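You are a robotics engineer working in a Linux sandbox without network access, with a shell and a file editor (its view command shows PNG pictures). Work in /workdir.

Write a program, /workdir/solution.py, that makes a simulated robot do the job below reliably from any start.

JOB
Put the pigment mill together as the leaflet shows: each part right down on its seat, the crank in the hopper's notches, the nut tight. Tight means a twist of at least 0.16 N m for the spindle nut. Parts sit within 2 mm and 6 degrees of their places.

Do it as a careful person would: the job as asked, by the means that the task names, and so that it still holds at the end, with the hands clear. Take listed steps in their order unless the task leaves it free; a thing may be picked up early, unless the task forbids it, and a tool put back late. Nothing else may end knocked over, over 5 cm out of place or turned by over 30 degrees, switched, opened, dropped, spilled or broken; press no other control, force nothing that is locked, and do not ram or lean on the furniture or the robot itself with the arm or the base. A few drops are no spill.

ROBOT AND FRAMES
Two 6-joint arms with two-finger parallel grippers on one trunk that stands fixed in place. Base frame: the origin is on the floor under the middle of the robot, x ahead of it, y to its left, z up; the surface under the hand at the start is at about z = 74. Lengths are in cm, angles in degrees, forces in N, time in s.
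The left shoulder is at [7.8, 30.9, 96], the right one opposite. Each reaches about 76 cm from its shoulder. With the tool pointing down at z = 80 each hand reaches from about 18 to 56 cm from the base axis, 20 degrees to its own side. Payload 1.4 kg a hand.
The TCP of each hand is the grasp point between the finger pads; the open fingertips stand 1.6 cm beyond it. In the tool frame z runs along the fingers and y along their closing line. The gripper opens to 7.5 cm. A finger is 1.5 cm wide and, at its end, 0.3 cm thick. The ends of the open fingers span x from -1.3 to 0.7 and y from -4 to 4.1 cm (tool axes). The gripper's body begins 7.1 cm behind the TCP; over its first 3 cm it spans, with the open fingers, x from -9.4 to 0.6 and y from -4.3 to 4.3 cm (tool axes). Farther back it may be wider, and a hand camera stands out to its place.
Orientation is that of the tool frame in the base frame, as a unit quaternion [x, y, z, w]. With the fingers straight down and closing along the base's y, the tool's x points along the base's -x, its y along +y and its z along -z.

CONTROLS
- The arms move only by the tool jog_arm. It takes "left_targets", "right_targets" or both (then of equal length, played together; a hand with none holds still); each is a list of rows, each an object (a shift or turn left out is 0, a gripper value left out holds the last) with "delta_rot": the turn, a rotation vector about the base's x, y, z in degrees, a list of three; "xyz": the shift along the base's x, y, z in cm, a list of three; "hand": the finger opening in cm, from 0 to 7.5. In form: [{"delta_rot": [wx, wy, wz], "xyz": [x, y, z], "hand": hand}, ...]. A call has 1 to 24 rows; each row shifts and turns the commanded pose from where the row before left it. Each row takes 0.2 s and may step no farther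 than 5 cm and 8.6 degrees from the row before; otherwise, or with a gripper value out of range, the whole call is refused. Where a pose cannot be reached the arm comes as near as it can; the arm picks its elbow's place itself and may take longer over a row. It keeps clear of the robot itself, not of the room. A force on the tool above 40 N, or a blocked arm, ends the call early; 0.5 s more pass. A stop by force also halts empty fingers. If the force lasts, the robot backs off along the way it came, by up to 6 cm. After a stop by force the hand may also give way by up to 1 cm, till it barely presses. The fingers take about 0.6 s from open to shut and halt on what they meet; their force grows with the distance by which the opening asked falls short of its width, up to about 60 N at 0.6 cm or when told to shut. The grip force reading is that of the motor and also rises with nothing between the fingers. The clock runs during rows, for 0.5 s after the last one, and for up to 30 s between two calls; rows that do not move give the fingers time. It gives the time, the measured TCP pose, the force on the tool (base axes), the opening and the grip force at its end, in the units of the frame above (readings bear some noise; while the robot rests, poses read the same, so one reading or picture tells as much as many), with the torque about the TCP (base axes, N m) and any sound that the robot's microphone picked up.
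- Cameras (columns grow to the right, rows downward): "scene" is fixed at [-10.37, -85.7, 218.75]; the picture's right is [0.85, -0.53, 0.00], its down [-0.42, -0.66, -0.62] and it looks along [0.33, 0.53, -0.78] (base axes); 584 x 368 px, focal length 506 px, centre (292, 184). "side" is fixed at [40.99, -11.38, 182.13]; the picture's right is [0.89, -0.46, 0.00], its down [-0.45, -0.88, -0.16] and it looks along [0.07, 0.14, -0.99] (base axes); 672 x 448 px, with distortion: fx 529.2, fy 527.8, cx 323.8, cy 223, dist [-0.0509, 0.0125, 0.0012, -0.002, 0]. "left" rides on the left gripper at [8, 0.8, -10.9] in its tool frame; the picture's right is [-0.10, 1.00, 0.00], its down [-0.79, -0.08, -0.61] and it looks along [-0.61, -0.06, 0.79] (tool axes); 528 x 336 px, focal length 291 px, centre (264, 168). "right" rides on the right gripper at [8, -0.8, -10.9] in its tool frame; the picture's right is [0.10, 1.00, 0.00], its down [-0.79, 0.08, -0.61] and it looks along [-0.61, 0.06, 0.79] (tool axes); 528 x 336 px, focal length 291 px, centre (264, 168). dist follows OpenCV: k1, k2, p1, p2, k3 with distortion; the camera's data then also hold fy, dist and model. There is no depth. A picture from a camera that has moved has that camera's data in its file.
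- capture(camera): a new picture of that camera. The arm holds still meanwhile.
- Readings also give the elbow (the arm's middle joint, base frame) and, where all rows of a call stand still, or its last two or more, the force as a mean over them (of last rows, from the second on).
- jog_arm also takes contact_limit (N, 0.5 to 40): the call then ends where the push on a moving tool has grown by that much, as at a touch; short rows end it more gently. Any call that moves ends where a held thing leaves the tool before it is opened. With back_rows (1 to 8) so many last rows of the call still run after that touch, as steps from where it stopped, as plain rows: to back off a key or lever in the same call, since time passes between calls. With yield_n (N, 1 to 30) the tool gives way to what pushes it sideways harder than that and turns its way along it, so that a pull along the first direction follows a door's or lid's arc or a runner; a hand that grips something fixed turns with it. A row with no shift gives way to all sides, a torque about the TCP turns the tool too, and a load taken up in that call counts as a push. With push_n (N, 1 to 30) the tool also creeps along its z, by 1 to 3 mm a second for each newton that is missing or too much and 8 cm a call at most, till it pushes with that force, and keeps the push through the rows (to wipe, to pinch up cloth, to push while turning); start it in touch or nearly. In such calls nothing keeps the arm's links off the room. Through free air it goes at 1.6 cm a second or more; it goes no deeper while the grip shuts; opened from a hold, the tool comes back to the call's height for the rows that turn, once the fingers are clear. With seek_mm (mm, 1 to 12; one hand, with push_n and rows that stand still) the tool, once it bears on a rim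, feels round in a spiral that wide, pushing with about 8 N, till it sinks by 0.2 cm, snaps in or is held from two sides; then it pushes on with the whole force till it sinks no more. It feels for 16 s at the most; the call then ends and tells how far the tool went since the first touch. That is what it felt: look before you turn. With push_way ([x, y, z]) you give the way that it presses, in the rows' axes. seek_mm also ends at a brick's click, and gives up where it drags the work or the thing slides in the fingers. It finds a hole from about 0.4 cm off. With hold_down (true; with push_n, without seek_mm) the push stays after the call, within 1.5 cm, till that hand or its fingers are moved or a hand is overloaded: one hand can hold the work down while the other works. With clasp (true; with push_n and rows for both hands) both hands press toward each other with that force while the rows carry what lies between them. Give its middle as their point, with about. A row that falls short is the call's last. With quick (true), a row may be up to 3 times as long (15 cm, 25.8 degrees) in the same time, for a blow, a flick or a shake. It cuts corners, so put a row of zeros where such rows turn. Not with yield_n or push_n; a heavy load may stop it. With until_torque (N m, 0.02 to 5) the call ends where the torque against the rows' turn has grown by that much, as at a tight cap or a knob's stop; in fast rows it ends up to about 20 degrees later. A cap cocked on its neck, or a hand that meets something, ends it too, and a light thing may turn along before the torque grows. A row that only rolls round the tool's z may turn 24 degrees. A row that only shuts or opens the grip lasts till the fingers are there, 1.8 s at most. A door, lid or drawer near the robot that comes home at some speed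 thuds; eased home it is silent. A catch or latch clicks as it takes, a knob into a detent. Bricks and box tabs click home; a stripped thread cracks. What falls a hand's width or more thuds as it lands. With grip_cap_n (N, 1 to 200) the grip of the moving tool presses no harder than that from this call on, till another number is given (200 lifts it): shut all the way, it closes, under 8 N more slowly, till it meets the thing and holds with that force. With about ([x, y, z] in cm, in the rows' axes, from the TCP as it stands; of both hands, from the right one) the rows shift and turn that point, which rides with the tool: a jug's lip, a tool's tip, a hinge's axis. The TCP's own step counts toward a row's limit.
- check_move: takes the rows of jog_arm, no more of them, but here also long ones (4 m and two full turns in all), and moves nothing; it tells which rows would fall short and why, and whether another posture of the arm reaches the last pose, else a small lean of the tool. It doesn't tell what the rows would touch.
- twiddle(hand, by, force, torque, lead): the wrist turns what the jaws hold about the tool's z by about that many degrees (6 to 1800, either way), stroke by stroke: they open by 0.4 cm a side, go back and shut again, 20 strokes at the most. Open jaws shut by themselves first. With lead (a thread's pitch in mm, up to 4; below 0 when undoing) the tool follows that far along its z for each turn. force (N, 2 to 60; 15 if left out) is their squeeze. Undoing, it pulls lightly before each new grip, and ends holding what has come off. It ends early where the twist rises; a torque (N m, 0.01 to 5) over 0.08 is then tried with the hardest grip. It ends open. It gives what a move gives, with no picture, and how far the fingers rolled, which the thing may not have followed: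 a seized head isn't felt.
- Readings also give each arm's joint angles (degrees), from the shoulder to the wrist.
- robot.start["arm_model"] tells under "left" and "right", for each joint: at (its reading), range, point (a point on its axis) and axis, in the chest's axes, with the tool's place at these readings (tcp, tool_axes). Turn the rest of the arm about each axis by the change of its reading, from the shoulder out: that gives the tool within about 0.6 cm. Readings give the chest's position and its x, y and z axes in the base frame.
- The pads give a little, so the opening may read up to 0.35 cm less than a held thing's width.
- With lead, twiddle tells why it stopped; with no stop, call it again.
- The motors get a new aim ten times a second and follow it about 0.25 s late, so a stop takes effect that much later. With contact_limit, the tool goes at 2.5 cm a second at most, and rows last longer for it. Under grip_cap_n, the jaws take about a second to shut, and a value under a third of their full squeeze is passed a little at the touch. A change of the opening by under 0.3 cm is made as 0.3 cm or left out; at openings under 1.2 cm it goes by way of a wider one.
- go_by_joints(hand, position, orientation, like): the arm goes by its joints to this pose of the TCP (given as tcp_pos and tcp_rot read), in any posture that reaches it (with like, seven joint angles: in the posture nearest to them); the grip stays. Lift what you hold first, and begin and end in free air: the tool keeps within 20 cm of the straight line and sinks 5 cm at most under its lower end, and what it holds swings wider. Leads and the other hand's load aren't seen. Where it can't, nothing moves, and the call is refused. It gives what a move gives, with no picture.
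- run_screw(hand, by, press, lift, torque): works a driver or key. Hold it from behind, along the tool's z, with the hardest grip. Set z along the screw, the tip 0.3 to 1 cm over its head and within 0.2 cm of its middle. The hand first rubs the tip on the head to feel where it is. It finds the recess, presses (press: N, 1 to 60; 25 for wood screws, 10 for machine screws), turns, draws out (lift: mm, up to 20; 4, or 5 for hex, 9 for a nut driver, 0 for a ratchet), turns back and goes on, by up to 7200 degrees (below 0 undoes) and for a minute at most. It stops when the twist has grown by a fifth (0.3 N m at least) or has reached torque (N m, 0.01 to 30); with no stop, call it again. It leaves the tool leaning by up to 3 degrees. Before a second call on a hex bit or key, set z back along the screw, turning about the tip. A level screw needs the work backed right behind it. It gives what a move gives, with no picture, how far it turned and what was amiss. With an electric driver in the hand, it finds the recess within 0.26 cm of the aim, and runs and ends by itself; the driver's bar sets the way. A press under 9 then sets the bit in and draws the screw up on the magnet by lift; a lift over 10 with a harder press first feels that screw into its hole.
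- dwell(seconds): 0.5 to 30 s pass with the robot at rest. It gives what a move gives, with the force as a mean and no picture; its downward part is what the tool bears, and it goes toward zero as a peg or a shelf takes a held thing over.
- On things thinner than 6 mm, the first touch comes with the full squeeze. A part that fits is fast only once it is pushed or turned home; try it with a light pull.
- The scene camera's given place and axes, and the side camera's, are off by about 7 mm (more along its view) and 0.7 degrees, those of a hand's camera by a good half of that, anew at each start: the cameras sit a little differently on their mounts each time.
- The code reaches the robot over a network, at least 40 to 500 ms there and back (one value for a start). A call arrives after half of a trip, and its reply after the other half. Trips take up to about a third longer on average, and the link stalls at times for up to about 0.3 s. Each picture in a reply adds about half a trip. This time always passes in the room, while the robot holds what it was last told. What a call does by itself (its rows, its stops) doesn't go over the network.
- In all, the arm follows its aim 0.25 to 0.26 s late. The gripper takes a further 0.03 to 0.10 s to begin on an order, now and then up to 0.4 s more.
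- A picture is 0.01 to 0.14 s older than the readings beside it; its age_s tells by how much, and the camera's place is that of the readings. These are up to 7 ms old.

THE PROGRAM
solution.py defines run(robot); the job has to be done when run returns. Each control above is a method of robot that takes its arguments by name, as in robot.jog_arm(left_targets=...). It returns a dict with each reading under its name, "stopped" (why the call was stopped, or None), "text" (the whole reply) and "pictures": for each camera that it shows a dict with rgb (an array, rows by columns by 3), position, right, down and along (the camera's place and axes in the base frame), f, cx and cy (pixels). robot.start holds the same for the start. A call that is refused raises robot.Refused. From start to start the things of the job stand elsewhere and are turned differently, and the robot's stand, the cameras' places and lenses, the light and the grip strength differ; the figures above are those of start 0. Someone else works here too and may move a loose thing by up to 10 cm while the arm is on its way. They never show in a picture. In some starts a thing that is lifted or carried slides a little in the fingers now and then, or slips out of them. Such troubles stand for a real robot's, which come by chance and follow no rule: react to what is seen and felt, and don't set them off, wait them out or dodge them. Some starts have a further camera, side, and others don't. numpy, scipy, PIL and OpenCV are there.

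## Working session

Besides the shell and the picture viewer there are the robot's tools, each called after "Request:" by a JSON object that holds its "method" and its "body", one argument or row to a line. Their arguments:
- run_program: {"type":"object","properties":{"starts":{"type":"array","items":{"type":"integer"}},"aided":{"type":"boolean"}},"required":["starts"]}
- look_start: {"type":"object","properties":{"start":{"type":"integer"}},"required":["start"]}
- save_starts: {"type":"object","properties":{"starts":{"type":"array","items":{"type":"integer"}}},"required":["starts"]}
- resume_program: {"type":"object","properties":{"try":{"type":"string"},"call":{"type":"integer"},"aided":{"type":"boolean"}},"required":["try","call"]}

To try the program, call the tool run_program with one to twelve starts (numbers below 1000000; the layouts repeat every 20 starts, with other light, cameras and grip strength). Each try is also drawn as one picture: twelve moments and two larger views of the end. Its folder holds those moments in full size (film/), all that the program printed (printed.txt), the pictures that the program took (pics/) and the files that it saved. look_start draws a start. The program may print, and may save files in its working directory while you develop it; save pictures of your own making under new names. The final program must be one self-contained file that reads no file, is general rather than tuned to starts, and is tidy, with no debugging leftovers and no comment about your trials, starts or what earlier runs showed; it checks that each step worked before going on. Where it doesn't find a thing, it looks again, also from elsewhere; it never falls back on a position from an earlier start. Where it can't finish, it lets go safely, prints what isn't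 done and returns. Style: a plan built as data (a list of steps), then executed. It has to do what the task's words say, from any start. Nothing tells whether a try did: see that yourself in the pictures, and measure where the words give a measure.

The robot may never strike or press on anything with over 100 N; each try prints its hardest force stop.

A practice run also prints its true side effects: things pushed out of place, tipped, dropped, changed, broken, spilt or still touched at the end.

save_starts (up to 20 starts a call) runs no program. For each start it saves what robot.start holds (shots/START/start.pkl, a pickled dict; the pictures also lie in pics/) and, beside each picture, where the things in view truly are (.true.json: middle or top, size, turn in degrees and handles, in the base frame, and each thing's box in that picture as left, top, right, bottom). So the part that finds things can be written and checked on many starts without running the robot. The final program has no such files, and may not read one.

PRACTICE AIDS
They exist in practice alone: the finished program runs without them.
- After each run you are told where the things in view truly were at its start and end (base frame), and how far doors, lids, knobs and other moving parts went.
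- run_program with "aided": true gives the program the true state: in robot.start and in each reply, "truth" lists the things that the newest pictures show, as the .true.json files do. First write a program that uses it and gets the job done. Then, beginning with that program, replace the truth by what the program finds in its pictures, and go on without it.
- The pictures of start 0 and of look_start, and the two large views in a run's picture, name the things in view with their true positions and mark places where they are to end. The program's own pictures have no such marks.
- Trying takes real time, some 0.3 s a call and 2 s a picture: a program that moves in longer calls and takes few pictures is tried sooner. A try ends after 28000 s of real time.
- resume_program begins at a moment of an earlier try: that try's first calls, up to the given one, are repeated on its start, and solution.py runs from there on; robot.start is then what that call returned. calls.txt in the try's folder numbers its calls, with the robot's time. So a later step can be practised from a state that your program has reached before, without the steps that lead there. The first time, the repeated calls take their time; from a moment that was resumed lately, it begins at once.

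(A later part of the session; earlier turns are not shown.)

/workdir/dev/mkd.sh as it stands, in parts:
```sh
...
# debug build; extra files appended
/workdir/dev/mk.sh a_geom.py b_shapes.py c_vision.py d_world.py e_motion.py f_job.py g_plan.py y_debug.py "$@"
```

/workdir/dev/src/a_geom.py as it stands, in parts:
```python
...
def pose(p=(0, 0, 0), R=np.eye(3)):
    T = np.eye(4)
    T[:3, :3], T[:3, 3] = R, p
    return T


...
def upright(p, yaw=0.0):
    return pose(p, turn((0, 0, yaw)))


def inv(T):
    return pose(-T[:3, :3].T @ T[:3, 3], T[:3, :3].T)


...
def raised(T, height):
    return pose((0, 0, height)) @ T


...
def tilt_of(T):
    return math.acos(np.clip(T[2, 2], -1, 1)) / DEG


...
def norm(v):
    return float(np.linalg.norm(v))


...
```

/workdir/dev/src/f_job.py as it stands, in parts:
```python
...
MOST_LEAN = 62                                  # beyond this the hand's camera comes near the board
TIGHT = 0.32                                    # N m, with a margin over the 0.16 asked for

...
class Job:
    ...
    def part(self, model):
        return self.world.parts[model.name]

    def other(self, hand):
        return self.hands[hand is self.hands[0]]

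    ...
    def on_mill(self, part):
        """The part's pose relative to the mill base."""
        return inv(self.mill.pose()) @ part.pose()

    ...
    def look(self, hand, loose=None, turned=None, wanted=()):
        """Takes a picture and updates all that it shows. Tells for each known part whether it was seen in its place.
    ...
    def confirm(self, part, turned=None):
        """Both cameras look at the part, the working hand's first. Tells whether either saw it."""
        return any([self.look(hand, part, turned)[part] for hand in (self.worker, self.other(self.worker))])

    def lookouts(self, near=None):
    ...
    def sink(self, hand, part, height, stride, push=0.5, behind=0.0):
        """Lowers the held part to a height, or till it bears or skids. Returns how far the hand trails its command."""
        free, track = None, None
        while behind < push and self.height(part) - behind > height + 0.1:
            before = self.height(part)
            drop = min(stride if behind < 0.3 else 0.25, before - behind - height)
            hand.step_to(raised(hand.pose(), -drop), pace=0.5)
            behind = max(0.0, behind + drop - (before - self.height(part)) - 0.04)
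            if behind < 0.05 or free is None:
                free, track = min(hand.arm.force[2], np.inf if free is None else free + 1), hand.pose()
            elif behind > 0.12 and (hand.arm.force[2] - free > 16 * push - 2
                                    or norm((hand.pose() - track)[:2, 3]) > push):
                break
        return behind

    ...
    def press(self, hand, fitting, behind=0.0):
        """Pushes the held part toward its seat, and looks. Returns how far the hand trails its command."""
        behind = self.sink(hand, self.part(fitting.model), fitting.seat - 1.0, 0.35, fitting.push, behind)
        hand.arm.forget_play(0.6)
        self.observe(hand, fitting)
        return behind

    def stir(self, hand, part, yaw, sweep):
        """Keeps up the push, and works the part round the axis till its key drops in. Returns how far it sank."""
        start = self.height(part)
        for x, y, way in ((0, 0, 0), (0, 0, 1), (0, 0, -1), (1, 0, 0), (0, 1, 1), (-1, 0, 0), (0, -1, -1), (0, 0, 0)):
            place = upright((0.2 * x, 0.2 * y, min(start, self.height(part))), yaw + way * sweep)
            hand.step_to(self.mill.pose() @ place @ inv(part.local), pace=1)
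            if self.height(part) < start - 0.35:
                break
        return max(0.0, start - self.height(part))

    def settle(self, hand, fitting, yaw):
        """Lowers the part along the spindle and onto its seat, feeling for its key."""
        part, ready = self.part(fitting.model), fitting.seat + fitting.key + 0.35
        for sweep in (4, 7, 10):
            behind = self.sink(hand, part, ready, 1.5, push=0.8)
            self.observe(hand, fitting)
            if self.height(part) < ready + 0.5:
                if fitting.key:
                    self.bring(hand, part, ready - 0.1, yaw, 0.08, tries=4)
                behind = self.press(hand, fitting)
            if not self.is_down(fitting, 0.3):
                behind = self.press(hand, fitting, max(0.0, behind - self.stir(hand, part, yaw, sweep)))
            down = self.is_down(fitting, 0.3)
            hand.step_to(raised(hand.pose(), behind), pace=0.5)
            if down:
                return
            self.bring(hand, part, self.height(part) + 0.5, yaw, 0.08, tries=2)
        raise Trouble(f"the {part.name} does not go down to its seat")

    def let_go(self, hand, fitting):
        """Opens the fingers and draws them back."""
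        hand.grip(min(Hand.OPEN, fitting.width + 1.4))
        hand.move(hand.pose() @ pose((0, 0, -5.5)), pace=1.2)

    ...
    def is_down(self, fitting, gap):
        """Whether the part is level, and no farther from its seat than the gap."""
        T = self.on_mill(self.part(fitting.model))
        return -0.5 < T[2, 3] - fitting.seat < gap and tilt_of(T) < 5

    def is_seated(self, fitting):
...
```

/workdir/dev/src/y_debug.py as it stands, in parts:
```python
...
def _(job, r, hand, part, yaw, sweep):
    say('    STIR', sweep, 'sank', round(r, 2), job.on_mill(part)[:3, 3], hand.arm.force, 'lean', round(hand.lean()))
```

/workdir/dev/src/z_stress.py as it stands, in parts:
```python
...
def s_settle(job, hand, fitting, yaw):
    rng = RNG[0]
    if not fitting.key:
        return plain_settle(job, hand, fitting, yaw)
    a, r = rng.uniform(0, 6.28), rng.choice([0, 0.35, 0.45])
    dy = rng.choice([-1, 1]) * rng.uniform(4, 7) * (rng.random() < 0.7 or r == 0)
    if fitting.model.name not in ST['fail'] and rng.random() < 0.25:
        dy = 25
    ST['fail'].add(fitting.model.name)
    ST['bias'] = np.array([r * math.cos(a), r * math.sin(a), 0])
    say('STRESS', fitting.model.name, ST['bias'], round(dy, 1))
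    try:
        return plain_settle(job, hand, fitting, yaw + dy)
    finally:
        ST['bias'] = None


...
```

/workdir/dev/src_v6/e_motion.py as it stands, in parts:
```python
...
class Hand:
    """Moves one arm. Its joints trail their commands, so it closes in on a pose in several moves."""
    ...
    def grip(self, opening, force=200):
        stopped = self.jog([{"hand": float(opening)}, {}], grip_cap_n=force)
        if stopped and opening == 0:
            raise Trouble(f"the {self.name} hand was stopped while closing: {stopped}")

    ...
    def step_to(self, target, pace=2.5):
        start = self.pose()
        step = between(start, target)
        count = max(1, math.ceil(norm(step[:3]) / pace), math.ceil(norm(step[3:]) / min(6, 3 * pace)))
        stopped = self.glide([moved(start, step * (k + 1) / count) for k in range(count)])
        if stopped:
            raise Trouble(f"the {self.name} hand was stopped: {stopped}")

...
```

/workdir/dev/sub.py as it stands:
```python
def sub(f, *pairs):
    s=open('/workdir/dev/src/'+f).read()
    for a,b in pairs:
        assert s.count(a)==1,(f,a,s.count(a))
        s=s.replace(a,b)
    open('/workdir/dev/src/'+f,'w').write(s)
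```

```bash
cd /workdir/dev; python3 - <<'E'
from sub import sub
sub('f_job.py',
('''        """Both cameras look at the part, the working hand's first. Tells whether either saw it."""
        return any([self.look(hand, part, turned)[part] for hand in (self.worker, self.other(self.worker))])
''','''        """Both cameras look at the part; tells whether either saw it. A held part's own hand sees it best."""
        seen = self.look(self.worker, part, turned)[part]
        placed = seen and part.parent is self.worker.arm
        return self.look(self.other(self.worker), None if placed else part, turned)[part] or seen
'''),
('''        """Keeps up the push, and works the part round the axis till its key drops in. Returns how far it sank."""
        start = self.height(part)
        for x, y, way in ((0, 0, 0), (0, 0, 1), (0, 0, -1), (1, 0, 0), (0, 1, 1), (-1, 0, 0), (0, -1, -1), (0, 0, 0)):
            place = upright((0.2 * x, 0.2 * y, min(start, self.height(part))), yaw + way * sweep)
            hand.step_to(self.mill.pose() @ place @ inv(part.local), pace=1)
            if self.height(part) < start - 0.35:
                break
        return max(0.0, start - self.height(part))
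''','''        """Works the held part round the spindle's axis under a light push, till its key drops in."""
        start = self.height(part)
        for x, y, way in ((0, 0, 0), (0, 0, 1), (0, 0, -1), (1, 0, 0), (0, 1, 1), (-1, 0, 0), (0, -1, -1), (0, 0, 0)):
            height = self.height(part) + np.clip((hand.arm.force[2] - 5) / STIFFNESS, -0.2, 0.15)
            place = upright((0.2 * x, 0.2 * y, height), yaw + way * sweep)
            hand.step_to(self.mill.pose() @ place @ inv(part.local), pace=1)
            if self.height(part) < start - 0.4:
                return

    def ease(self, hand, behind):
        """Takes the push off the held part."""
        for lift in (behind, 0.2, 0.2, 0.2):
            hand.step_to(raised(hand.pose(), lift), pace=0.5)
            if hand.arm.force[2] < 4.5:
                return
'''),
('''                behind = self.press(hand, fitting, max(0.0, behind - self.stir(hand, part, yaw, sweep)))
            down = self.is_down(fitting, 0.3)
            hand.step_to(raised(hand.pose(), behind), pace=0.5)
''','''                self.stir(hand, part, yaw, sweep)
                behind = self.press(hand, fitting, max(0.0, hand.arm.force[2] / STIFFNESS))
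            down = self.is_down(fitting, 0.3)
            self.ease(hand, behind)
'''),
('''hand.arm.force[2] - free > 16 * push - 2''','''hand.arm.force[2] - free > STIFFNESS * push - 2'''),
('''TIGHT = 0.32 ''','''STIFFNESS = 16                                  # N for each cm that a hand trails its command
TIGHT = 0.32 '''),
('''        """Opens the fingers and draws them back."""
        hand.grip(min(Hand.OPEN, fitting.width + 1.4))
''','''        """Opens the fingers, lifts them off what is under their tips, and draws them back."""
        hand.grip(min(Hand.OPEN, fitting.width + 1.4))
        hand.step_to(raised(hand.pose(), 0.7), pace=0.5)
'''),
('''        """Whether the part is level, and no farther from its seat than the gap."""
        T = self.on_mill(self.part(fitting.model))
        return -0.5 < T[2, 3] - fitting.seat < gap and tilt_of(T) < 5
''','''        """Whether the part is level on the axis, and no farther from its seat than the gap."""
        T = self.on_mill(self.part(fitting.model))
        return -0.5 < T[2, 3] - fitting.seat < gap and tilt_of(T) < 5 and norm(T[:2, 3]) < 0.5
'''),
)
sub('y_debug.py',("'sank', round(r, 2), ",""))
E
sed -i 's/rng.random() < 0.25/rng.random() < 0.1/' src/z_stress.py; ./mkd.sh z_stress.py
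```

```text
1798 solution.py
```

Request:
{"method": "run_program", "body": {
  "starts": [53,22,44,40,58,21,35,37,39,27,30,33],
  "aided": true
}}

```text
start 53: the program ran to its end; ended at 441 s after 341 calls; force stops 0; side effects: none; picture: runs/020_start53/film.png
truly, at the start (base frame, cm): bedstone middle [52.0, 15.0, 76.3], turned -70.0 degrees; runner stone middle [52.0, -18.5, 76.8], turned -55.0 degrees; copper hopper middle [52.8, 25.5, 77.0], turned -30.0 degrees; crank middle [59.8, -29.0, 78.1], turned -90.0 degrees; spindle nut middle [51.4, -29.0, 76.0], turned -90.0 degrees; mill base middle [54.4, -2.0, 82.3], turned -90.0 degrees; kit board middle [57.8, -2.0, 75.0], turned -90.0 degrees
truly, at the end (base frame, cm): bedstone middle [54.7, -2.0, 80.9], turned -92.0 degrees; runner stone middle [54.6, -1.9, 83.4], turned -97.0 degrees; copper hopper middle [54.6, -1.9, 85.8], turned -94.0 degrees; crank middle [54.6, -2.4, 88.9], turned -92.0 degrees; spindle nut middle [51.4, -29.0, 76.0], turned -90.0 degrees; mill base middle [54.6, -2.0, 82.3], turned -93.0 degrees; kit board middle [57.8, -2.0, 75.0], turned -90.0 degrees
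The mill is put together.

start 22: the program ran to its end; ended at 425 s after 413 calls; force stops 0; side effects: none; picture: runs/020_start22/film.png
truly, at the start (base frame, cm): bedstone middle [52.0, 15.0, 76.3], turned -70.0 degrees; runner stone middle [52.0, -18.5, 76.8], turned -55.0 degrees; copper hopper middle [52.8, 25.5, 77.0], turned -30.0 degrees; crank middle [59.8, -29.0, 78.1], turned -90.0 degrees; spindle nut middle [51.4, -29.0, 76.0], turned -90.0 degrees
truly, at the end (base frame, cm): bedstone middle [54.5, -2.1, 80.9], turned -87.0 degrees; runner stone middle [54.6, -2.1, 83.4], turned -98.0 degrees; copper hopper middle [54.5, -2.0, 85.8], turned -96.0 degrees; crank middle [54.5, -2.5, 88.9], turned -95.0 degrees; spindle nut middle [51.4, -29.0, 76.0], turned -90.0 degrees; mill base middle [54.5, -2.1, 82.3], turned -90.0 degrees; kit board middle [57.8, -2.0, 75.0], turned -90.0 degrees
Trouble with the bedstone: STRESS put back.
The mill is put together.

start 44: the program ran to its end; ended at 671 s after 575 calls; force stops 0; side effects: none; picture: runs/020_start44/film.png
truly, at the start (base frame, cm): bedstone middle [52.0, 15.0, 76.3], turned -70.0 degrees; runner stone middle [52.0, -18.5, 76.8], turned -55.0 degrees; copper hopper middle [52.8, 25.5, 77.0], turned -30.0 degrees; crank middle [59.8, -29.0, 78.1], turned -90.0 degrees; spindle nut middle [51.4, -29.0, 76.0], turned -90.0 degrees
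truly, at the end (base frame, cm): bedstone middle [54.5, -2.0, 80.9], turned -90.0 degrees; runner stone middle [54.5, -2.0, 83.4], turned -91.0 degrees; copper hopper middle [54.4, -2.0, 85.8], turned -89.0 degrees; crank middle [54.4, -2.4, 88.9], turned -89.0 degrees; spindle nut middle [51.4, -29.0, 76.0], turned -90.0 degrees; mill base middle [54.5, -2.0, 82.3], turned -90.0 degrees; kit board middle [57.8, -2.0, 75.0], turned -90.0 degrees
Trouble with the runner stone: the right hand was stopped: stopped in row 3 (right hand): the held thing left the tool; the commanded pose is now the measured one.
Trouble with the copper hopper: the left hand was stopped: stopped in row 8 (left hand): the held thing left the tool; the commanded pose is now the measured one.
Trouble with the copper hopper: STRESS put back.
Trouble with the crank: lost sight of the crank.
The mill is put together.

start 40: the program ran to its end; ended at 485 s after 442 calls; force stops 0; side effects: none; picture: runs/020_start40/film.png
truly, at the start (base frame, cm): bedstone middle [52.0, 15.0, 76.3], turned -70.0 degrees; runner stone middle [52.0, -18.5, 76.8], turned -55.0 degrees; copper hopper middle [52.8, 25.5, 77.0], turned -30.0 degrees; crank middle [59.8, -29.0, 78.1], turned -90.0 degrees; spindle nut middle [51.4, -29.0, 76.0], turned -90.0 degrees
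truly, at the end (base frame, cm): bedstone middle [54.4, -2.0, 80.9], turned -87.0 degrees; runner stone middle [54.4, -2.0, 83.4], turned -93.0 degrees; copper hopper middle [54.4, -2.0, 85.8], turned -96.0 degrees; crank middle [54.4, -2.5, 88.9], turned -96.0 degrees; spindle nut middle [51.4, -29.0, 76.0], turned -90.0 degrees; mill base middle [54.4, -2.0, 82.3], turned -90.0 degrees; kit board middle [57.8, -2.0, 75.0], turned -90.0 degrees
Trouble with the crank: the crank has turned too far in the fingers.
Trouble with the crank: STRESS put back.
The mill is put together.

start 58: the program ran to its end; ended at 701 s after 579 calls; force stops 0; side effects: none; picture: runs/020_start58/film.png
truly, at the start (base frame, cm): bedstone middle [52.0, 15.0, 76.3], turned -70.0 degrees; runner stone middle [52.0, -18.5, 76.8], turned -55.0 degrees; copper hopper middle [52.8, 25.5, 77.0], turned -30.0 degrees; crank middle [59.8, -29.0, 78.1], turned -90.0 degrees; spindle nut middle [51.4, -29.0, 76.0], turned -90.0 degrees
truly, at the end (base frame, cm): bedstone middle [54.5, -2.0, 80.9], turned -87.0 degrees; runner stone middle [54.5, -2.1, 83.4], turned -91.0 degrees; copper hopper middle [54.5, -2.1, 85.8], turned -94.0 degrees; crank middle [54.4, -2.5, 88.9], turned -94.0 degrees; spindle nut middle [51.4, -29.0, 76.0], turned -90.0 degrees; mill base middle [54.5, -2.0, 82.3], turned -90.0 degrees; kit board middle [57.8, -2.0, 75.0], turned -90.0 degrees
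Trouble with the bedstone: STRESS put back.
Trouble with the copper hopper: lost sight of the copper hopper.
Trouble with the crank: the crank does not go down to its seat.
The mill is put together.

start 21: the program ran to its end; ended at 454 s after 470 calls; force stops 0; side effects: none; picture: runs/020_start21/film.png
truly, at the start (base frame, cm): bedstone middle [52.0, 15.0, 76.3], turned -70.0 degrees; runner stone middle [52.0, -18.5, 76.8], turned -55.0 degrees; copper hopper middle [52.8, 25.5, 77.0], turned -30.0 degrees; crank middle [59.8, -29.0, 78.1], turned -90.0 degrees; spindle nut middle [51.4, -29.0, 76.0], turned -90.0 degrees; mill base middle [54.4, -2.0, 82.3], turned -90.0 degrees; kit board middle [57.8, -2.0, 75.0], turned -90.0 degrees
truly, at the end (base frame, cm): bedstone middle [54.5, -2.0, 80.9], turned -89.0 degrees; runner stone middle [54.5, -2.0, 83.4], turned -82.0 degrees; copper hopper middle [54.5, -2.0, 85.8], turned -83.0 degrees; crank middle [54.5, -2.6, 88.9], turned -84.0 degrees; spindle nut middle [51.4, -29.0, 76.0], turned -90.0 degrees; mill base middle [54.5, -2.0, 82.3], turned -90.0 degrees; kit board middle [57.8, -2.0, 75.0], turned -90.0 degrees
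Trouble with the crank: lost sight of the crank.
Trouble with the crank: the crank is not on its seat.
The mill is put together.

start 35: the program ran to its end; ended at 469 s after 448 calls; force stops 0; side effects: none; picture: runs/020_start35/film.png
truly, at the start (base frame, cm): bedstone middle [52.0, 15.0, 76.3], turned -70.0 degrees; runner stone middle [52.0, -18.5, 76.8], turned -55.0 degrees; copper hopper middle [52.8, 25.5, 77.0], turned -30.0 degrees; crank middle [59.8, -29.0, 78.1], turned -90.0 degrees; spindle nut middle [51.4, -29.0, 76.0], turned -90.0 degrees
truly, at the end (base frame, cm): bedstone middle [54.6, -2.1, 80.9], turned -87.0 degrees; runner stone middle [54.6, -2.0, 83.4], turned -89.0 degrees; copper hopper middle [54.6, -2.0, 85.8], turned -88.0 degrees; crank middle [54.6, -2.6, 88.9], turned -87.0 degrees; spindle nut middle [51.4, -29.0, 76.0], turned -90.0 degrees; mill base middle [54.6, -2.1, 82.3], turned -89.0 degrees; kit board middle [57.8, -2.0, 75.0], turned -90.0 degrees
Trouble with the copper hopper: lost sight of the copper hopper.
The mill is put together.

start 37: the program ran to its end; ended at 380 s after 372 calls; force stops 0; side effects: none; picture: runs/020_start37/film.png
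truly, at the start (base frame, cm): bedstone middle [52.0, 15.0, 76.3], turned -70.0 degrees; runner stone middle [52.0, -18.5, 76.8], turned -55.0 degrees; copper hopper middle [52.8, 25.5, 77.0], turned -30.0 degrees; crank middle [59.8, -29.0, 78.1], turned -90.0 degrees; spindle nut middle [51.4, -29.0, 76.0], turned -90.0 degrees
truly, at the end (base frame, cm): bedstone middle [54.6, -2.0, 80.9], turned -99.0 degrees; runner stone middle [54.6, -1.9, 83.4], turned -98.0 degrees; copper hopper middle [54.6, -1.9, 85.8], turned -100.0 degrees; crank middle [54.5, -2.4, 88.9], turned -102.0 degrees; spindle nut middle [51.4, -29.0, 76.0], turned -90.0 degrees; mill base middle [54.6, -2.0, 82.3], turned -99.0 degrees; kit board middle [57.8, -2.0, 75.0], turned -90.0 degrees
The mill is put together.

start 39: the program ran to its end; ended at 504 s after 452 calls; force stops 0; side effects: none; picture: runs/020_start39/film.png
truly, at the start (base frame, cm): bedstone middle [52.0, 15.0, 76.3], turned -70.0 degrees; runner stone middle [52.0, -18.5, 76.8], turned -55.0 degrees; copper hopper middle [52.8, 25.5, 77.0], turned -30.0 degrees; crank middle [59.8, -29.0, 78.1], turned -90.0 degrees; spindle nut middle [51.4, -29.0, 76.0], turned -90.0 degrees
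truly, at the end (base frame, cm): bedstone middle [54.6, -2.2, 80.9], turned -88.0 degrees; runner stone middle [54.6, -2.2, 83.4], turned -97.0 degrees; copper hopper middle [54.5, -2.2, 85.8], turned -97.0 degrees; crank middle [54.5, -2.7, 88.9], turned -98.0 degrees; spindle nut middle [51.4, -29.0, 76.0], turned -90.0 degrees; mill base middle [54.5, -2.1, 82.3], turned -87.0 degrees; kit board middle [57.8, -2.0, 75.0], turned -90.0 degrees
Trouble with the runner stone: STRESS put back.
Trouble with the crank: lost sight of the crank.
Trouble with the crank: STRESS put back.
The mill is put together.

start 27: the program ran to its end; ended at 429 s after 471 calls; force stops 0; side effects: none; picture: runs/020_start27/film.png
truly, at the start (base frame, cm): bedstone middle [52.0, 15.0, 76.3], turned -70.0 degrees; runner stone middle [52.0, -18.5, 76.8], turned -55.0 degrees; copper hopper middle [52.8, 25.5, 77.0], turned -30.0 degrees; crank middle [59.8, -29.0, 78.1], turned -90.0 degrees; spindle nut middle [51.4, -29.0, 76.0], turned -90.0 degrees; mill base middle [54.4, -2.0, 82.3], turned -90.0 degrees; kit board middle [57.8, -2.0, 75.0], turned -90.0 degrees
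truly, at the end (base frame, cm): bedstone middle [54.5, -2.0, 80.9], turned -87.0 degrees; runner stone middle [54.6, -1.9, 83.4], turned -94.0 degrees; copper hopper middle [54.5, -1.9, 85.8], turned -96.0 degrees; crank middle [54.5, -2.4, 88.9], turned -98.0 degrees; spindle nut middle [51.4, -29.0, 76.0], turned -90.0 degrees; mill base middle [54.5, -2.0, 82.3], turned -90.0 degrees; kit board middle [57.8, -2.0, 75.0], turned -90.0 degrees
Trouble with the crank: the crank is not on its seat.
The mill is put together.

start 30: the program ran to its end; ended at 540 s after 424 calls; force stops 0; side effects: none; picture: runs/020_start30/film.png
truly, at the start (base frame, cm): bedstone middle [52.0, 15.0, 76.3], turned -70.0 degrees; runner stone middle [52.0, -18.5, 76.8], turned -55.0 degrees; copper hopper middle [52.8, 25.5, 77.0], turned -30.0 degrees; crank middle [59.8, -29.0, 78.1], turned -90.0 degrees; spindle nut middle [51.4, -29.0, 76.0], turned -90.0 degrees
truly, at the end (base frame, cm): bedstone middle [54.7, -2.0, 80.9], turned -95.0 degrees; runner stone middle [54.8, -2.0, 83.4], turned -95.0 degrees; copper hopper middle [54.8, -2.0, 85.8], turned -95.0 degrees; crank middle [54.7, -2.5, 88.9], turned -93.0 degrees; spindle nut middle [51.4, -29.0, 76.0], turned -90.0 degrees; mill base middle [54.7, -2.0, 82.3], turned -93.0 degrees; kit board middle [57.8, -2.0, 75.0], turned -90.0 degrees
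Trouble with the runner stone: the right hand was stopped: stopped in row 3 (right hand): the held thing left the tool; the commanded pose is now the measured one.
Trouble with the crank: lost sight of the crank.
The mill is put together.

start 33: the program ran to its end; ended at 492 s after 431 calls; force stops 0; side effects: none; picture: runs/020_start33/film.png
truly, at the start (base frame, cm): bedstone middle [52.0, 15.0, 76.3], turned -70.0 degrees; runner stone middle [52.0, -18.5, 76.8], turned -55.0 degrees; copper hopper middle [52.8, 25.5, 77.0], turned -30.0 degrees; crank middle [59.8, -29.0, 78.1], turned -90.0 degrees; spindle nut middle [51.4, -29.0, 76.0], turned -90.0 degrees; mill base middle [54.4, -2.0, 82.3], turned -90.0 degrees; kit board middle [57.8, -2.0, 75.0], turned -90.0 degrees
truly, at the end (base frame, cm): bedstone middle [54.6, -2.1, 80.9], turned -86.0 degrees; runner stone middle [54.6, -2.1, 83.4], turned -88.0 degrees; copper hopper middle [54.6, -2.1, 85.8], turned -86.0 degrees; crank middle [54.7, -2.6, 88.9], turned -86.0 degrees; spindle nut middle [51.4, -29.0, 76.0], turned -90.0 degrees; mill base middle [54.6, -2.1, 82.3], turned -89.0 degrees; kit board middle [57.8, -2.0, 75.0], turned -90.0 degrees
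Trouble with the copper hopper: lost sight of the copper hopper.
Trouble with the crank: STRESS put back.
The mill is put together.
```

```bash
cd /workdir/runs; for s in 21 27 30 39; do echo == $s; sed -n '/PLAN crank/,$p' 020_start$s/dbg.txt | grep -v "approach" | cut -c1-200 | sed -n '/STRESS cra/,$p' | head -40; done
```

```text
== 21
[ 287  280.6] STRESS crank [ 0.45 -0.03  0.  ] 4.7
[ 288  282.4]     sink 12.34 behind 0.0 [0.03 0.02] [-0.7  0.1  1.6]
[ 290  283.2] 66 right confirm mill 0.63 beds 0.28? runn 0.61 copp 0.54 cran 0.71
[ 291  283.2] 67 left confirm mill 0.59 beds 0.44 runn 0.55 copp 0.57 cran 0.58 spin 0.55
[ 291  283.2]    crank rel [ 0.03  0.04 12.31] yaw -86.9 (mill 0.4) tilt [-0.02  0.13] TRUE [54.6, -2.5, 89.6] yaw -88.0 tilt 1 foot 87.6 F [-0.1  0.2  0.1] w 1.68
[ 300  291.7]     sink 11.54 behind 0.65 [1.27 0.12] [-1.2 -0.8  5.8]
[ 303  293.4] 68 right confirm mill 0.54 runn 0.48 copp 0.36 cran 0.27/0.39/0.44!
[ 304  293.4] 69 left confirm mill 0.51/0.57 beds 0.56 runn 0.52 copp 0.47 spin 0.51 cran 0.15!
[ 304  293.4] PRINT Trouble with the crank: lost sight of the crank.
[ 314  309.1]     sink 0.39 behind 0.18 [  5.58 -27.4 ] [-2.4  0.5  1.5]
[ 322  318.1] 70 right find mill 0.72 beds 0.56 runn 0.52 spin 0.58 S:cran 0.80@[ 59.6 -28.1  75.6] y-78 t1
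[ 322  318.1] PLAN crank right [11.69 40.   -9.04] TRUE [59.2, -29.0, 78.1] yaw -79.0 tilt 0 foot 76.1
[ 323  318.1] 71 left watch mill 0.54 beds 0.55 runn 0.51 Y:copp -87 copp 0.61 cran 0.60 spin 0.48
[ 345  342.5] 75 right carry cran 0.76
[ 350  349.6] 76 right confirm mill 0.62 runn 0.60 copp 0.60 cran 0.72
[ 351  349.6] 77 left confirm mill 0.60 beds 0.56 runn 0.58 copp 0.61 cran 0.52 spin 0.51
[ 351  349.6]    crank rel [-0.49 -0.85 15.21] yaw -76.3 (mill -0.0) tilt [-2.25  0.48] TRUE [54.2, -3.3, 92.5] yaw -77.0 tilt 3 foot 90.2 F [ 2.   1.8 -0.8] w 1.68
[ 362  359.0] 78 right confirm mill 0.62 runn 0.60 copp 0.58 cran 0.75
[ 363  359.0] 79 left confirm mill 0.62 beds 0.56 runn 0.61 copp 0.62 cran 0.60 spin 0.52
[ 363  359.0]    crank rel [ 0.2  -0.04 14.53] yaw -76.5 (mill -0.0) tilt [ 0.14 -0.28] TRUE [54.8, -2.6, 91.8] yaw -77.0 tilt 1 foot 89.7 F [-3.5 -1.6 -2.9] w 1.68
[ 367  362.6] 80 right confirm mill 0.63 runn 0.60 copp 0.58 cran 0.72
[ 368  362.6] 81 left confirm mill 0.62 beds 0.56 runn 0.61 copp 0.63 cran 0.58 spin 0.55
[ 368  362.6]    crank rel [ 0.09 -0.09 14.51] yaw -76.6 (mill -0.0) tilt [0.07 0.13] TRUE [54.7, -2.6, 91.8] yaw -77.0 tilt 1 foot 89.7 F [-3.4 -0.6 -2.2] w 1.68
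[ 379  372.0] 82 right confirm mill 0.65 runn 0.60 copp 0.59 cran 0.78
[ 380  372.0] 83 left confirm mill 0.59 beds 0.58 runn 0.59 copp 0.62 cran 0.59 spin 0.54
[ 380  372.0]    crank rel [ 0.02 -0.08 14.46] yaw -77.0 (mill -0.0) tilt [-0.54 -0.01] TRUE [54.6, -2.6, 91.7] yaw -77.0 tilt 1 foot 89.6 F [ 4.   1.9 -1.1] w 1.68
[ 385  377.1]     sink 13.06 behind 0.0 [-0.05 -0.07] [-0.5  0.6 -0.2]
[ 387  377.9] 84 right confirm mill 0.65 runn 0.62 copp 0.61 cran 0.72
[ 388  377.9] 85 left confirm mill 0.59 beds 0.60 runn 0.57 copp 0.59 cran 0.66 spin 0.56
[ 388  377.9]    crank rel [-0.1   0.05 13.11] yaw -76.0 (mill 0.0) tilt [-0.06 -0.17] TRUE [54.5, -2.4, 90.4] yaw -76.0 tilt 1 foot 88.4 F [-1.   0.1 -0.2] w 1.68
[ 388  377.9] STRESS crank [-0.35  0.04  0.  ] -4.0
[ 389  380.0]     sink 12.53 behind 0.0 [-0.04  0.04] [-0.3 -0.4  0.8]
[ 391  380.8] 86 right confirm mill 0.65 beds 0.22? runn 0.62 copp 0.57 cran 0.71
[ 392  380.8] 87 left confirm mill 0.60 beds 0.60 runn 0.59 copp 0.61 cran 0.62 spin 0.54
[ 392  380.8]    crank rel [-0.04  0.05 12.53] yaw -76.1 (mill -0.0) tilt [-0.03 -0.14] TRUE [54.6, -2.4, 89.8] yaw -76.0 tilt 1 foot 87.8 F [-1.2  0.7 -0.5] w 1.68
[ 399  387.5]     sink 11.96 behind 0.33 [0.01 0.29] [-0.7 -1.4  7.8]
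[ 401  388.3] 88 right confirm mill 0.67 beds 0.22? runn 0.64 copp 0.57 cran 0.53/0.75
[ 402  388.3] 89 left confirm mill 0.59 beds 0.59 runn 0.57 copp 0.59 cran 0.62 spin 0.56
[ 402  388.3]    crank rel [ 0.03  0.04 12.2 ] yaw -80.6 (mill 0.0) tilt [0.67 3.26] TRUE [54.7, -2.5, 89.5] yaw -81.0 tilt 4 foot 87.2 F [-0.9 -0.7  7.7] w 1.67
[ 409  396.4]     STIR 4 [-0.48  0.01 11.73] [4.5 1.9 3. ] lean 44
== 27
[ 305  285.8] STRESS crank [ 0.44 -0.1   0.  ] 5.5
[ 306  287.8]     sink 12.38 behind 0.0 [ 0.07 -0.05] [1.3 0.2 0.5]
[ 308  288.6] 74 right confirm mill 0.66 beds 0.30? runn 0.63 copp 0.60 cran 0.74
[ 309  288.6] 75 left confirm mill 0.57 beds 0.33! runn 0.54 copp 0.55 cran 0.60 spin 0.48
[ 309  288.6]    crank rel [-0.01  0.02 12.4 ] yaw -82.8 (mill -91.2) tilt [-0.03  0.05] TRUE [54.5, -2.5, 89.7] yaw -83.0 tilt 1 foot 87.6 F [1.6 0.4 0. ] w 1.69
[ 317  296.0]     sink 11.94 behind 0.45 [0.17 0.24] [-7.4 -4.2  6.9]
[ 318  296.0] 76 right confirm mill 0.62 beds 0.34? runn 0.55 copp 0.52 cran 0.75
[ 319  296.0] 77 left confirm mill 0.55 beds 0.40 runn 0.53 copp 0.48 cran 0.58 spin 0.47
[ 319  296.0]    crank rel [ 0.01  0.07 12.27] yaw -76.4 (mill -91.2) tilt [0.88 0.77] TRUE [54.6, -2.6, 89.5] yaw -77.0 tilt 1 foot 87.4 F [-7.4 -4.2  6.9] w 1.67
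[ 327  304.7]     STIR 4 [ 0.13  0.18 12.18] [-0.2  0.   2.9] lean 39
[ 330  307.0]     sink 11.85 behind 0.58 [0.03 0.41] [-2.9 -1.9 14.3]
[ 332  307.7] 78 right confirm mill 0.59 runn 0.57 copp 0.53 cran 0.47/0.75
[ 333  307.7] 79 left confirm mill 0.53 beds 0.43 runn 0.47 copp 0.43 cran 0.59 spin 0.49
[ 333  307.7]    crank rel [-0.03  0.07 12.34] yaw -74.3 (mill -91.2) tilt [2.15 3.49] TRUE [54.6, -2.6, 89.6] yaw -75.0 tilt 4 foot 87.2 F [-3.9 -2.5 12.1] w 1.67
[ 337  311.9]     sink 12.69 behind 0.06 [-0.   -0.07] [2.6 0.4 6.5]
[ 339  312.6] 80 right confirm mill 0.62 beds 0.32? runn 0.55 copp 0.54 cran 0.56/0.75
[ 340  312.6] 81 left confirm mill 0.57 beds 0.45 runn 0.52 copp 0.51 cran 0.61 spin 0.48
[ 340  312.6]    crank rel [ 0.02 -0.02 12.29] yaw -78.8 (mill -91.2) tilt [-0.98 -2.12] TRUE [54.5, -2.5, 89.6] yaw -79.0 tilt 3 foot 87.3 F [1.6 0.6 5.7] w 1.65
[ 349  320.8]     sink 11.42 behind 0.55 [-0.22  0.17] [-1.7 -4.5 13.6]
[ 350  320.8] 82 right confirm mill 0.61 beds 0.33? runn 0.59 copp 0.51 cran 0.40/0.72
[ 351  320.8] 83 left confirm mill 0.50 beds 0.43 runn 0.43 copp 0.42 cran 0.52 spin 0.49
[ 351  320.8]    crank rel [-0.05  0.03 11.93] yaw -75.9 (mill -91.1) tilt [-3.03  4.15] TRUE [54.7, -2.6, 89.2] yaw -76.0 tilt 5 foot 86.5 F [-1.7 -4.5 13.6] w 1.67
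[ 359  331.4]     STIR 7 [-0.17  0.14 11.72] [-0.7 -1.6  2.9] lean 41
[ 362  333.7]     sink 11.42 behind 0.61 [-0.18  0.23] [-0.3 -2.4 14.2]
[ 364  334.4] 84 right confirm mill 0.57 beds 0.26? runn 0.56 copp 0.48 cran 0.53/0.75
[ 365  334.4] 85 left confirm mill 0.48/0.57 beds 0.54 runn 0.51 copp 0.54 cran 0.48 spin 0.49
[ 365  334.4]    crank rel [-0.03  0.07 11.57] yaw -75.0 (mill -91.1) tilt [0.24 0.7 ] TRUE [54.6, -2.4, 88.9] yaw -75.0 tilt 1 foot 86.9 F [-1.  -1.9 14.9] w 1.67
[ 371  341.1] 86 right confirm mill 0.52 beds 0.52 runn 0.39 copp 0.33! cran 0.25/0.45/0.77
[ 372  341.1] 87 left confirm mill 0.53 beds 0.50 runn 0.50 copp 0.52 spin 0.51 cran 0.66
[ 372  341.1] PRINT Trouble with the crank: the crank is not on its seat.
[ 373  341.1] 88 left watch mill 0.56 beds 0.49 runn 0.54 copp 0.56 cran 0.64 spin 0.48
[ 374  341.1] 89 right confirm mill 0.65 beds 0.50 runn 0.63 copp 0.65 Y:cran -84 cran 0.78
[ 375  341.1] 90 left confirm mill 0.57 beds 0.48 runn 0.57 copp 0.60 spin 0.50 Y:cran -84 cran 0.66
[ 380  348.2] 91 right reach_in mill 0.64 runn 0.66 copp 0.65 cran 0.76
[ 384  353.2] STRESS crank [-0. -0.  0.] -6.2
[ 384  353.2]     sink 12.0 behind 0.0 [-0.04  0.03] [-0.2  0.3 -0.2]
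[ 385  353.2] 92 right confirm mill 0.57 beds 0.41 runn 0.54 copp 0.45 cran 0.73
[ 386  353.2] 93 left confirm mill 0.55 beds 0.50 runn 0.47 copp 0.45 cran 0.55 spin 0.53
[ 386  353.2]    crank rel [-0.01  0.08 11.94] yaw -83.6 (mill -90.9) tilt [-0.11  6.79] TRUE [54.5, -2.7, 89.2] yaw -84.0 tilt 6 foot 86.4 F [-0.2  0.3 -0.2] w 1.67
[ 392  359.1]     sink 11.71 behind 0.4 [-0.06  0.74] [-4.4 -1.6  5.1]
== 30
[ 391  496.1] STRESS crank [0. 0. 0.] -6.5
[ 392  499.0]     sink 12.4 behind 0.0 [-0.12  0.08] [0.6 0.3 0.5]
[ 394  500.1] 85 right confirm mill 0.61 beds 0.44 runn 0.59 copp 0.52 cran 0.68
[ 395  500.1] 86 left confirm mill 0.66 beds 0.38 runn 0.58 copp 0.60 cran 0.69 spin 0.48
[ 395  500.1]    crank rel [-0.05  0.   12.4 ] yaw -90.3 (mill 0.8) tilt [-0.17 -0.08] TRUE [54.7, -2.5, 89.7] yaw -91.0 tilt 1 foot 87.6 F [-0.4 -0.8  1.1] w 1.61
[ 399  506.4]     sink 12.14 behind 0.3 [ 0.19 -0.1 ] [-0.5 -0.7  9.4]
[ 401  507.4] 87 right confirm mill 0.60 beds 0.38 runn 0.58 copp 0.51 cran 0.68
[ 402  507.4] 88 left confirm mill 0.67 beds 0.38 runn 0.56 copp 0.49 cran 0.68 spin 0.57
[ 402  507.4]    crank rel [ 0.07  0.04 12.26] yaw -97.3 (mill 0.8) tilt [1.18 0.3 ] TRUE [54.7, -2.5, 89.5] yaw -98.0 tilt 2 foot 87.3 F [-1.1 -0.9  7. ] w 1.61
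[ 407  515.4]     STIR 4 [ 0.03  0.01 11.84] [ 2.2  1.  -0.5] lean 40
[ 410  518.6]     sink 11.39 behind 0.49 [0.08 0.17] [-6.1 -3.9 15.9]
[ 412  519.6] 89 right confirm mill 0.60 beds 0.33! runn 0.56 copp 0.46 cran 0.58
[ 413  519.6] 90 left confirm mill 0.64 beds 0.37 runn 0.54 copp 0.50 cran 0.69 spin 0.56
[ 413  519.6]    crank rel [ 0.12  0.04 11.62] yaw -92.4 (mill 0.7) tilt [ 0.43 -0.06] TRUE [54.8, -2.5, 88.9] yaw -93.0 tilt 1 foot 86.8 F [-7.  -3.9 15.1] w 1.61
[ 419  528.0] 91 right confirm mill 0.60 beds 0.38 runn 0.59 copp 0.59 cran 0.67
[ 420  528.0] 92 left confirm mill 0.65 beds 0.46 runn 0.61 copp 0.60 spin 0.57 cran 0.69
[ 420  528.0]    crank rel [ 0.01  0.02 11.66] yaw -92.7 (mill 0.7) tilt [-0.05 -0.07] TRUE [54.7, -2.5, 88.9] yaw -93.0 tilt 0 foot 86.9 F [ 0.1  0.2 -0.2] w 6.96
[ 420  528.0] SAVED 4
[ 420  528.0] PRINT The mill is put together.
== 39
[ 359  394.8] STRESS crank [-0.14  0.32  0.  ] -5.0
[ 360  397.0]     sink 12.45 behind 0.0 [-0.06  0.01] [0.4 0.  0.1]
[ 362  397.9] 82 right confirm mill 0.61 beds 0.29? runn 0.58 copp 0.51 cran 0.66
[ 363  397.9] 83 left confirm mill 0.65 beds 0.58 runn 0.57 copp 0.55 cran 0.70 spin 0.49
[ 363  397.9]    crank rel [-0.03 -0.02 12.45] yaw -95.3 (mill 0.9) tilt [ 0.19 -0.48] TRUE [54.4, -2.7, 89.7] yaw -97.0 tilt 1 foot 87.7 F [-1.8  0.5 -0.2] w 1.67
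[ 368  403.9]     sink 11.61 behind 0.45 [0.87 0.01] [-3.3 -4.2  8. ]
[ 370  404.8] 84 right confirm mill 0.58 runn 0.57 copp 0.52 cran 0.29/0.37/0.38!
[ 371  404.8] 85 left confirm mill 0.57/0.65 beds 0.55 runn 0.58 copp 0.58 spin 0.50 cran 0.27/0.42!
[ 371  404.8] PRINT Trouble with the crank: lost sight of the crank.
[ 382  422.6]     sink 0.54 behind 0.34 [  5.83 -26.54] [-1.3  0.7  4.6]
[ 390  433.0] 86 right find mill 0.63 beds 0.56 runn 0.56 spin 0.63 S:cran 0.79@[ 59.4 -27.   75.9] y-83 t0
[ 390  433.0] PLAN crank right [  7.48  40.   -13.36] TRUE [59.4, -28.5, 78.1] yaw -84.0 tilt 0 foot 76.1
[ 391  433.0] 87 left watch mill 0.62 beds 0.55 runn 0.60 Y:copp -96 copp 0.57 cran 0.55 spin 0.44
[ 412  458.6] 91 right carry cran 0.72
[ 417  466.0] 92 right confirm mill 0.52 runn 0.48 copp 0.49 cran 0.72
[ 418  466.0] 93 left confirm mill 0.65 beds 0.54 runn 0.61 copp 0.61 cran 0.59 spin 0.51
[ 418  466.0]    crank rel [-0.43 -0.37 15.49] yaw -95.5 (mill 0.8) tilt [-1.56  0.9 ] TRUE [54.1, -3.0, 92.7] yaw -97.0 tilt 2 foot 90.5 F [-4.8 -2.6 -3.4] w 1.67
[ 429  476.6] 94 right confirm mill 0.54 runn 0.54 copp 0.54 cran 0.74
[ 430  476.6] 95 left confirm mill 0.65 beds 0.53 runn 0.60 copp 0.60 cran 0.65 spin 0.47
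[ 430  476.6]    crank rel [ 0.08  0.02 14.4 ] yaw -96.0 (mill 0.8) tilt [ 0.07 -0.09] TRUE [54.5, -2.6, 91.7] yaw -98.0 tilt 1 foot 89.6 F [-2.  -2.  -2.8] w 1.67
[ 434  481.5]     sink 12.95 behind 0.0 [ 0.01 -0.12] [-0.3 -0.6  0.3]
[ 436  482.5] 96 right confirm mill 0.61 beds 0.27? runn 0.58 copp 0.54 cran 0.73
[ 437  482.5] 97 left confirm mill 0.62 beds 0.54 runn 0.57 copp 0.57 cran 0.71 spin 0.49
[ 437  482.5]    crank rel [ 0.01 -0.04 13.01] yaw -96.2 (mill 0.8) tilt [ 0.22 -0.43] TRUE [54.5, -2.7, 90.3] yaw -98.0 tilt 0 foot 88.3 F [-0.6  0.   0.4] w 1.67
[ 437  482.5] PRINT Trouble with the crank: STRESS put back.
[ 441  488.2]     sink 11.63 behind 0.0 [ 0.05 -0.03] [0.3 0.  1.2]
[ 446  493.2] 98 left watch mill 0.63 beds 0.60 runn 0.63 copp 0.63 cran 0.72 spin 0.52
[ 447  493.2] 99 right confirm mill 0.57 runn 0.54 copp 0.56 Y:cran -97 cran 0.69
[ 448  493.2] 100 left confirm mill 0.63 beds 0.60 runn 0.64 copp 0.64 spin 0.53 Y:cran -97 cran 0.69
[ 448  493.2]    crank rel [ 0.02 -0.04 11.64] yaw -96.7 (mill 0.8) tilt [-0.36 -1.35] TRUE [54.5, -2.7, 88.9] yaw -98.0 tilt 0 foot 86.9 F [ 0.  -0.4 -0.1] w 6.83
[ 448  493.2] SAVED 4
[ 448  493.2] PRINT The mill is put together.
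```

```bash
cd /workdir/dev; cat mk.sh; cat mkd.sh; wc -l src/*.py | grep -v y_state; ls /workdir
```

```text
#!/bin/bash
# usage: mk.sh files...  -> solution.py
cd /workdir/dev/src; cat "$@" > /workdir/solution.py; cd /workdir; python3 -m py_compile solution.py && wc -l solution.py
#!/bin/bash
# debug build; extra files appended
/workdir/dev/mk.sh a_geom.py b_shapes.py c_vision.py d_world.py e_motion.py f_job.py g_plan.py y_debug.py "$@"
   105 src/a_geom.py
   217 src/b_shapes.py
   170 src/c_vision.py
   320 src/d_world.py
   104 src/e_motion.py
   597 src/f_job.py
    28 src/g_plan.py
   212 src/y_debug.py
    40 src/z_exp.py
    45 src/z_stress.py
  1840 total
__pycache__
dev
m_left.png
m_right.png
m_scene.png
m_side.png
pics
runs
shots
solution.py
start0
z.png
z2.png
```

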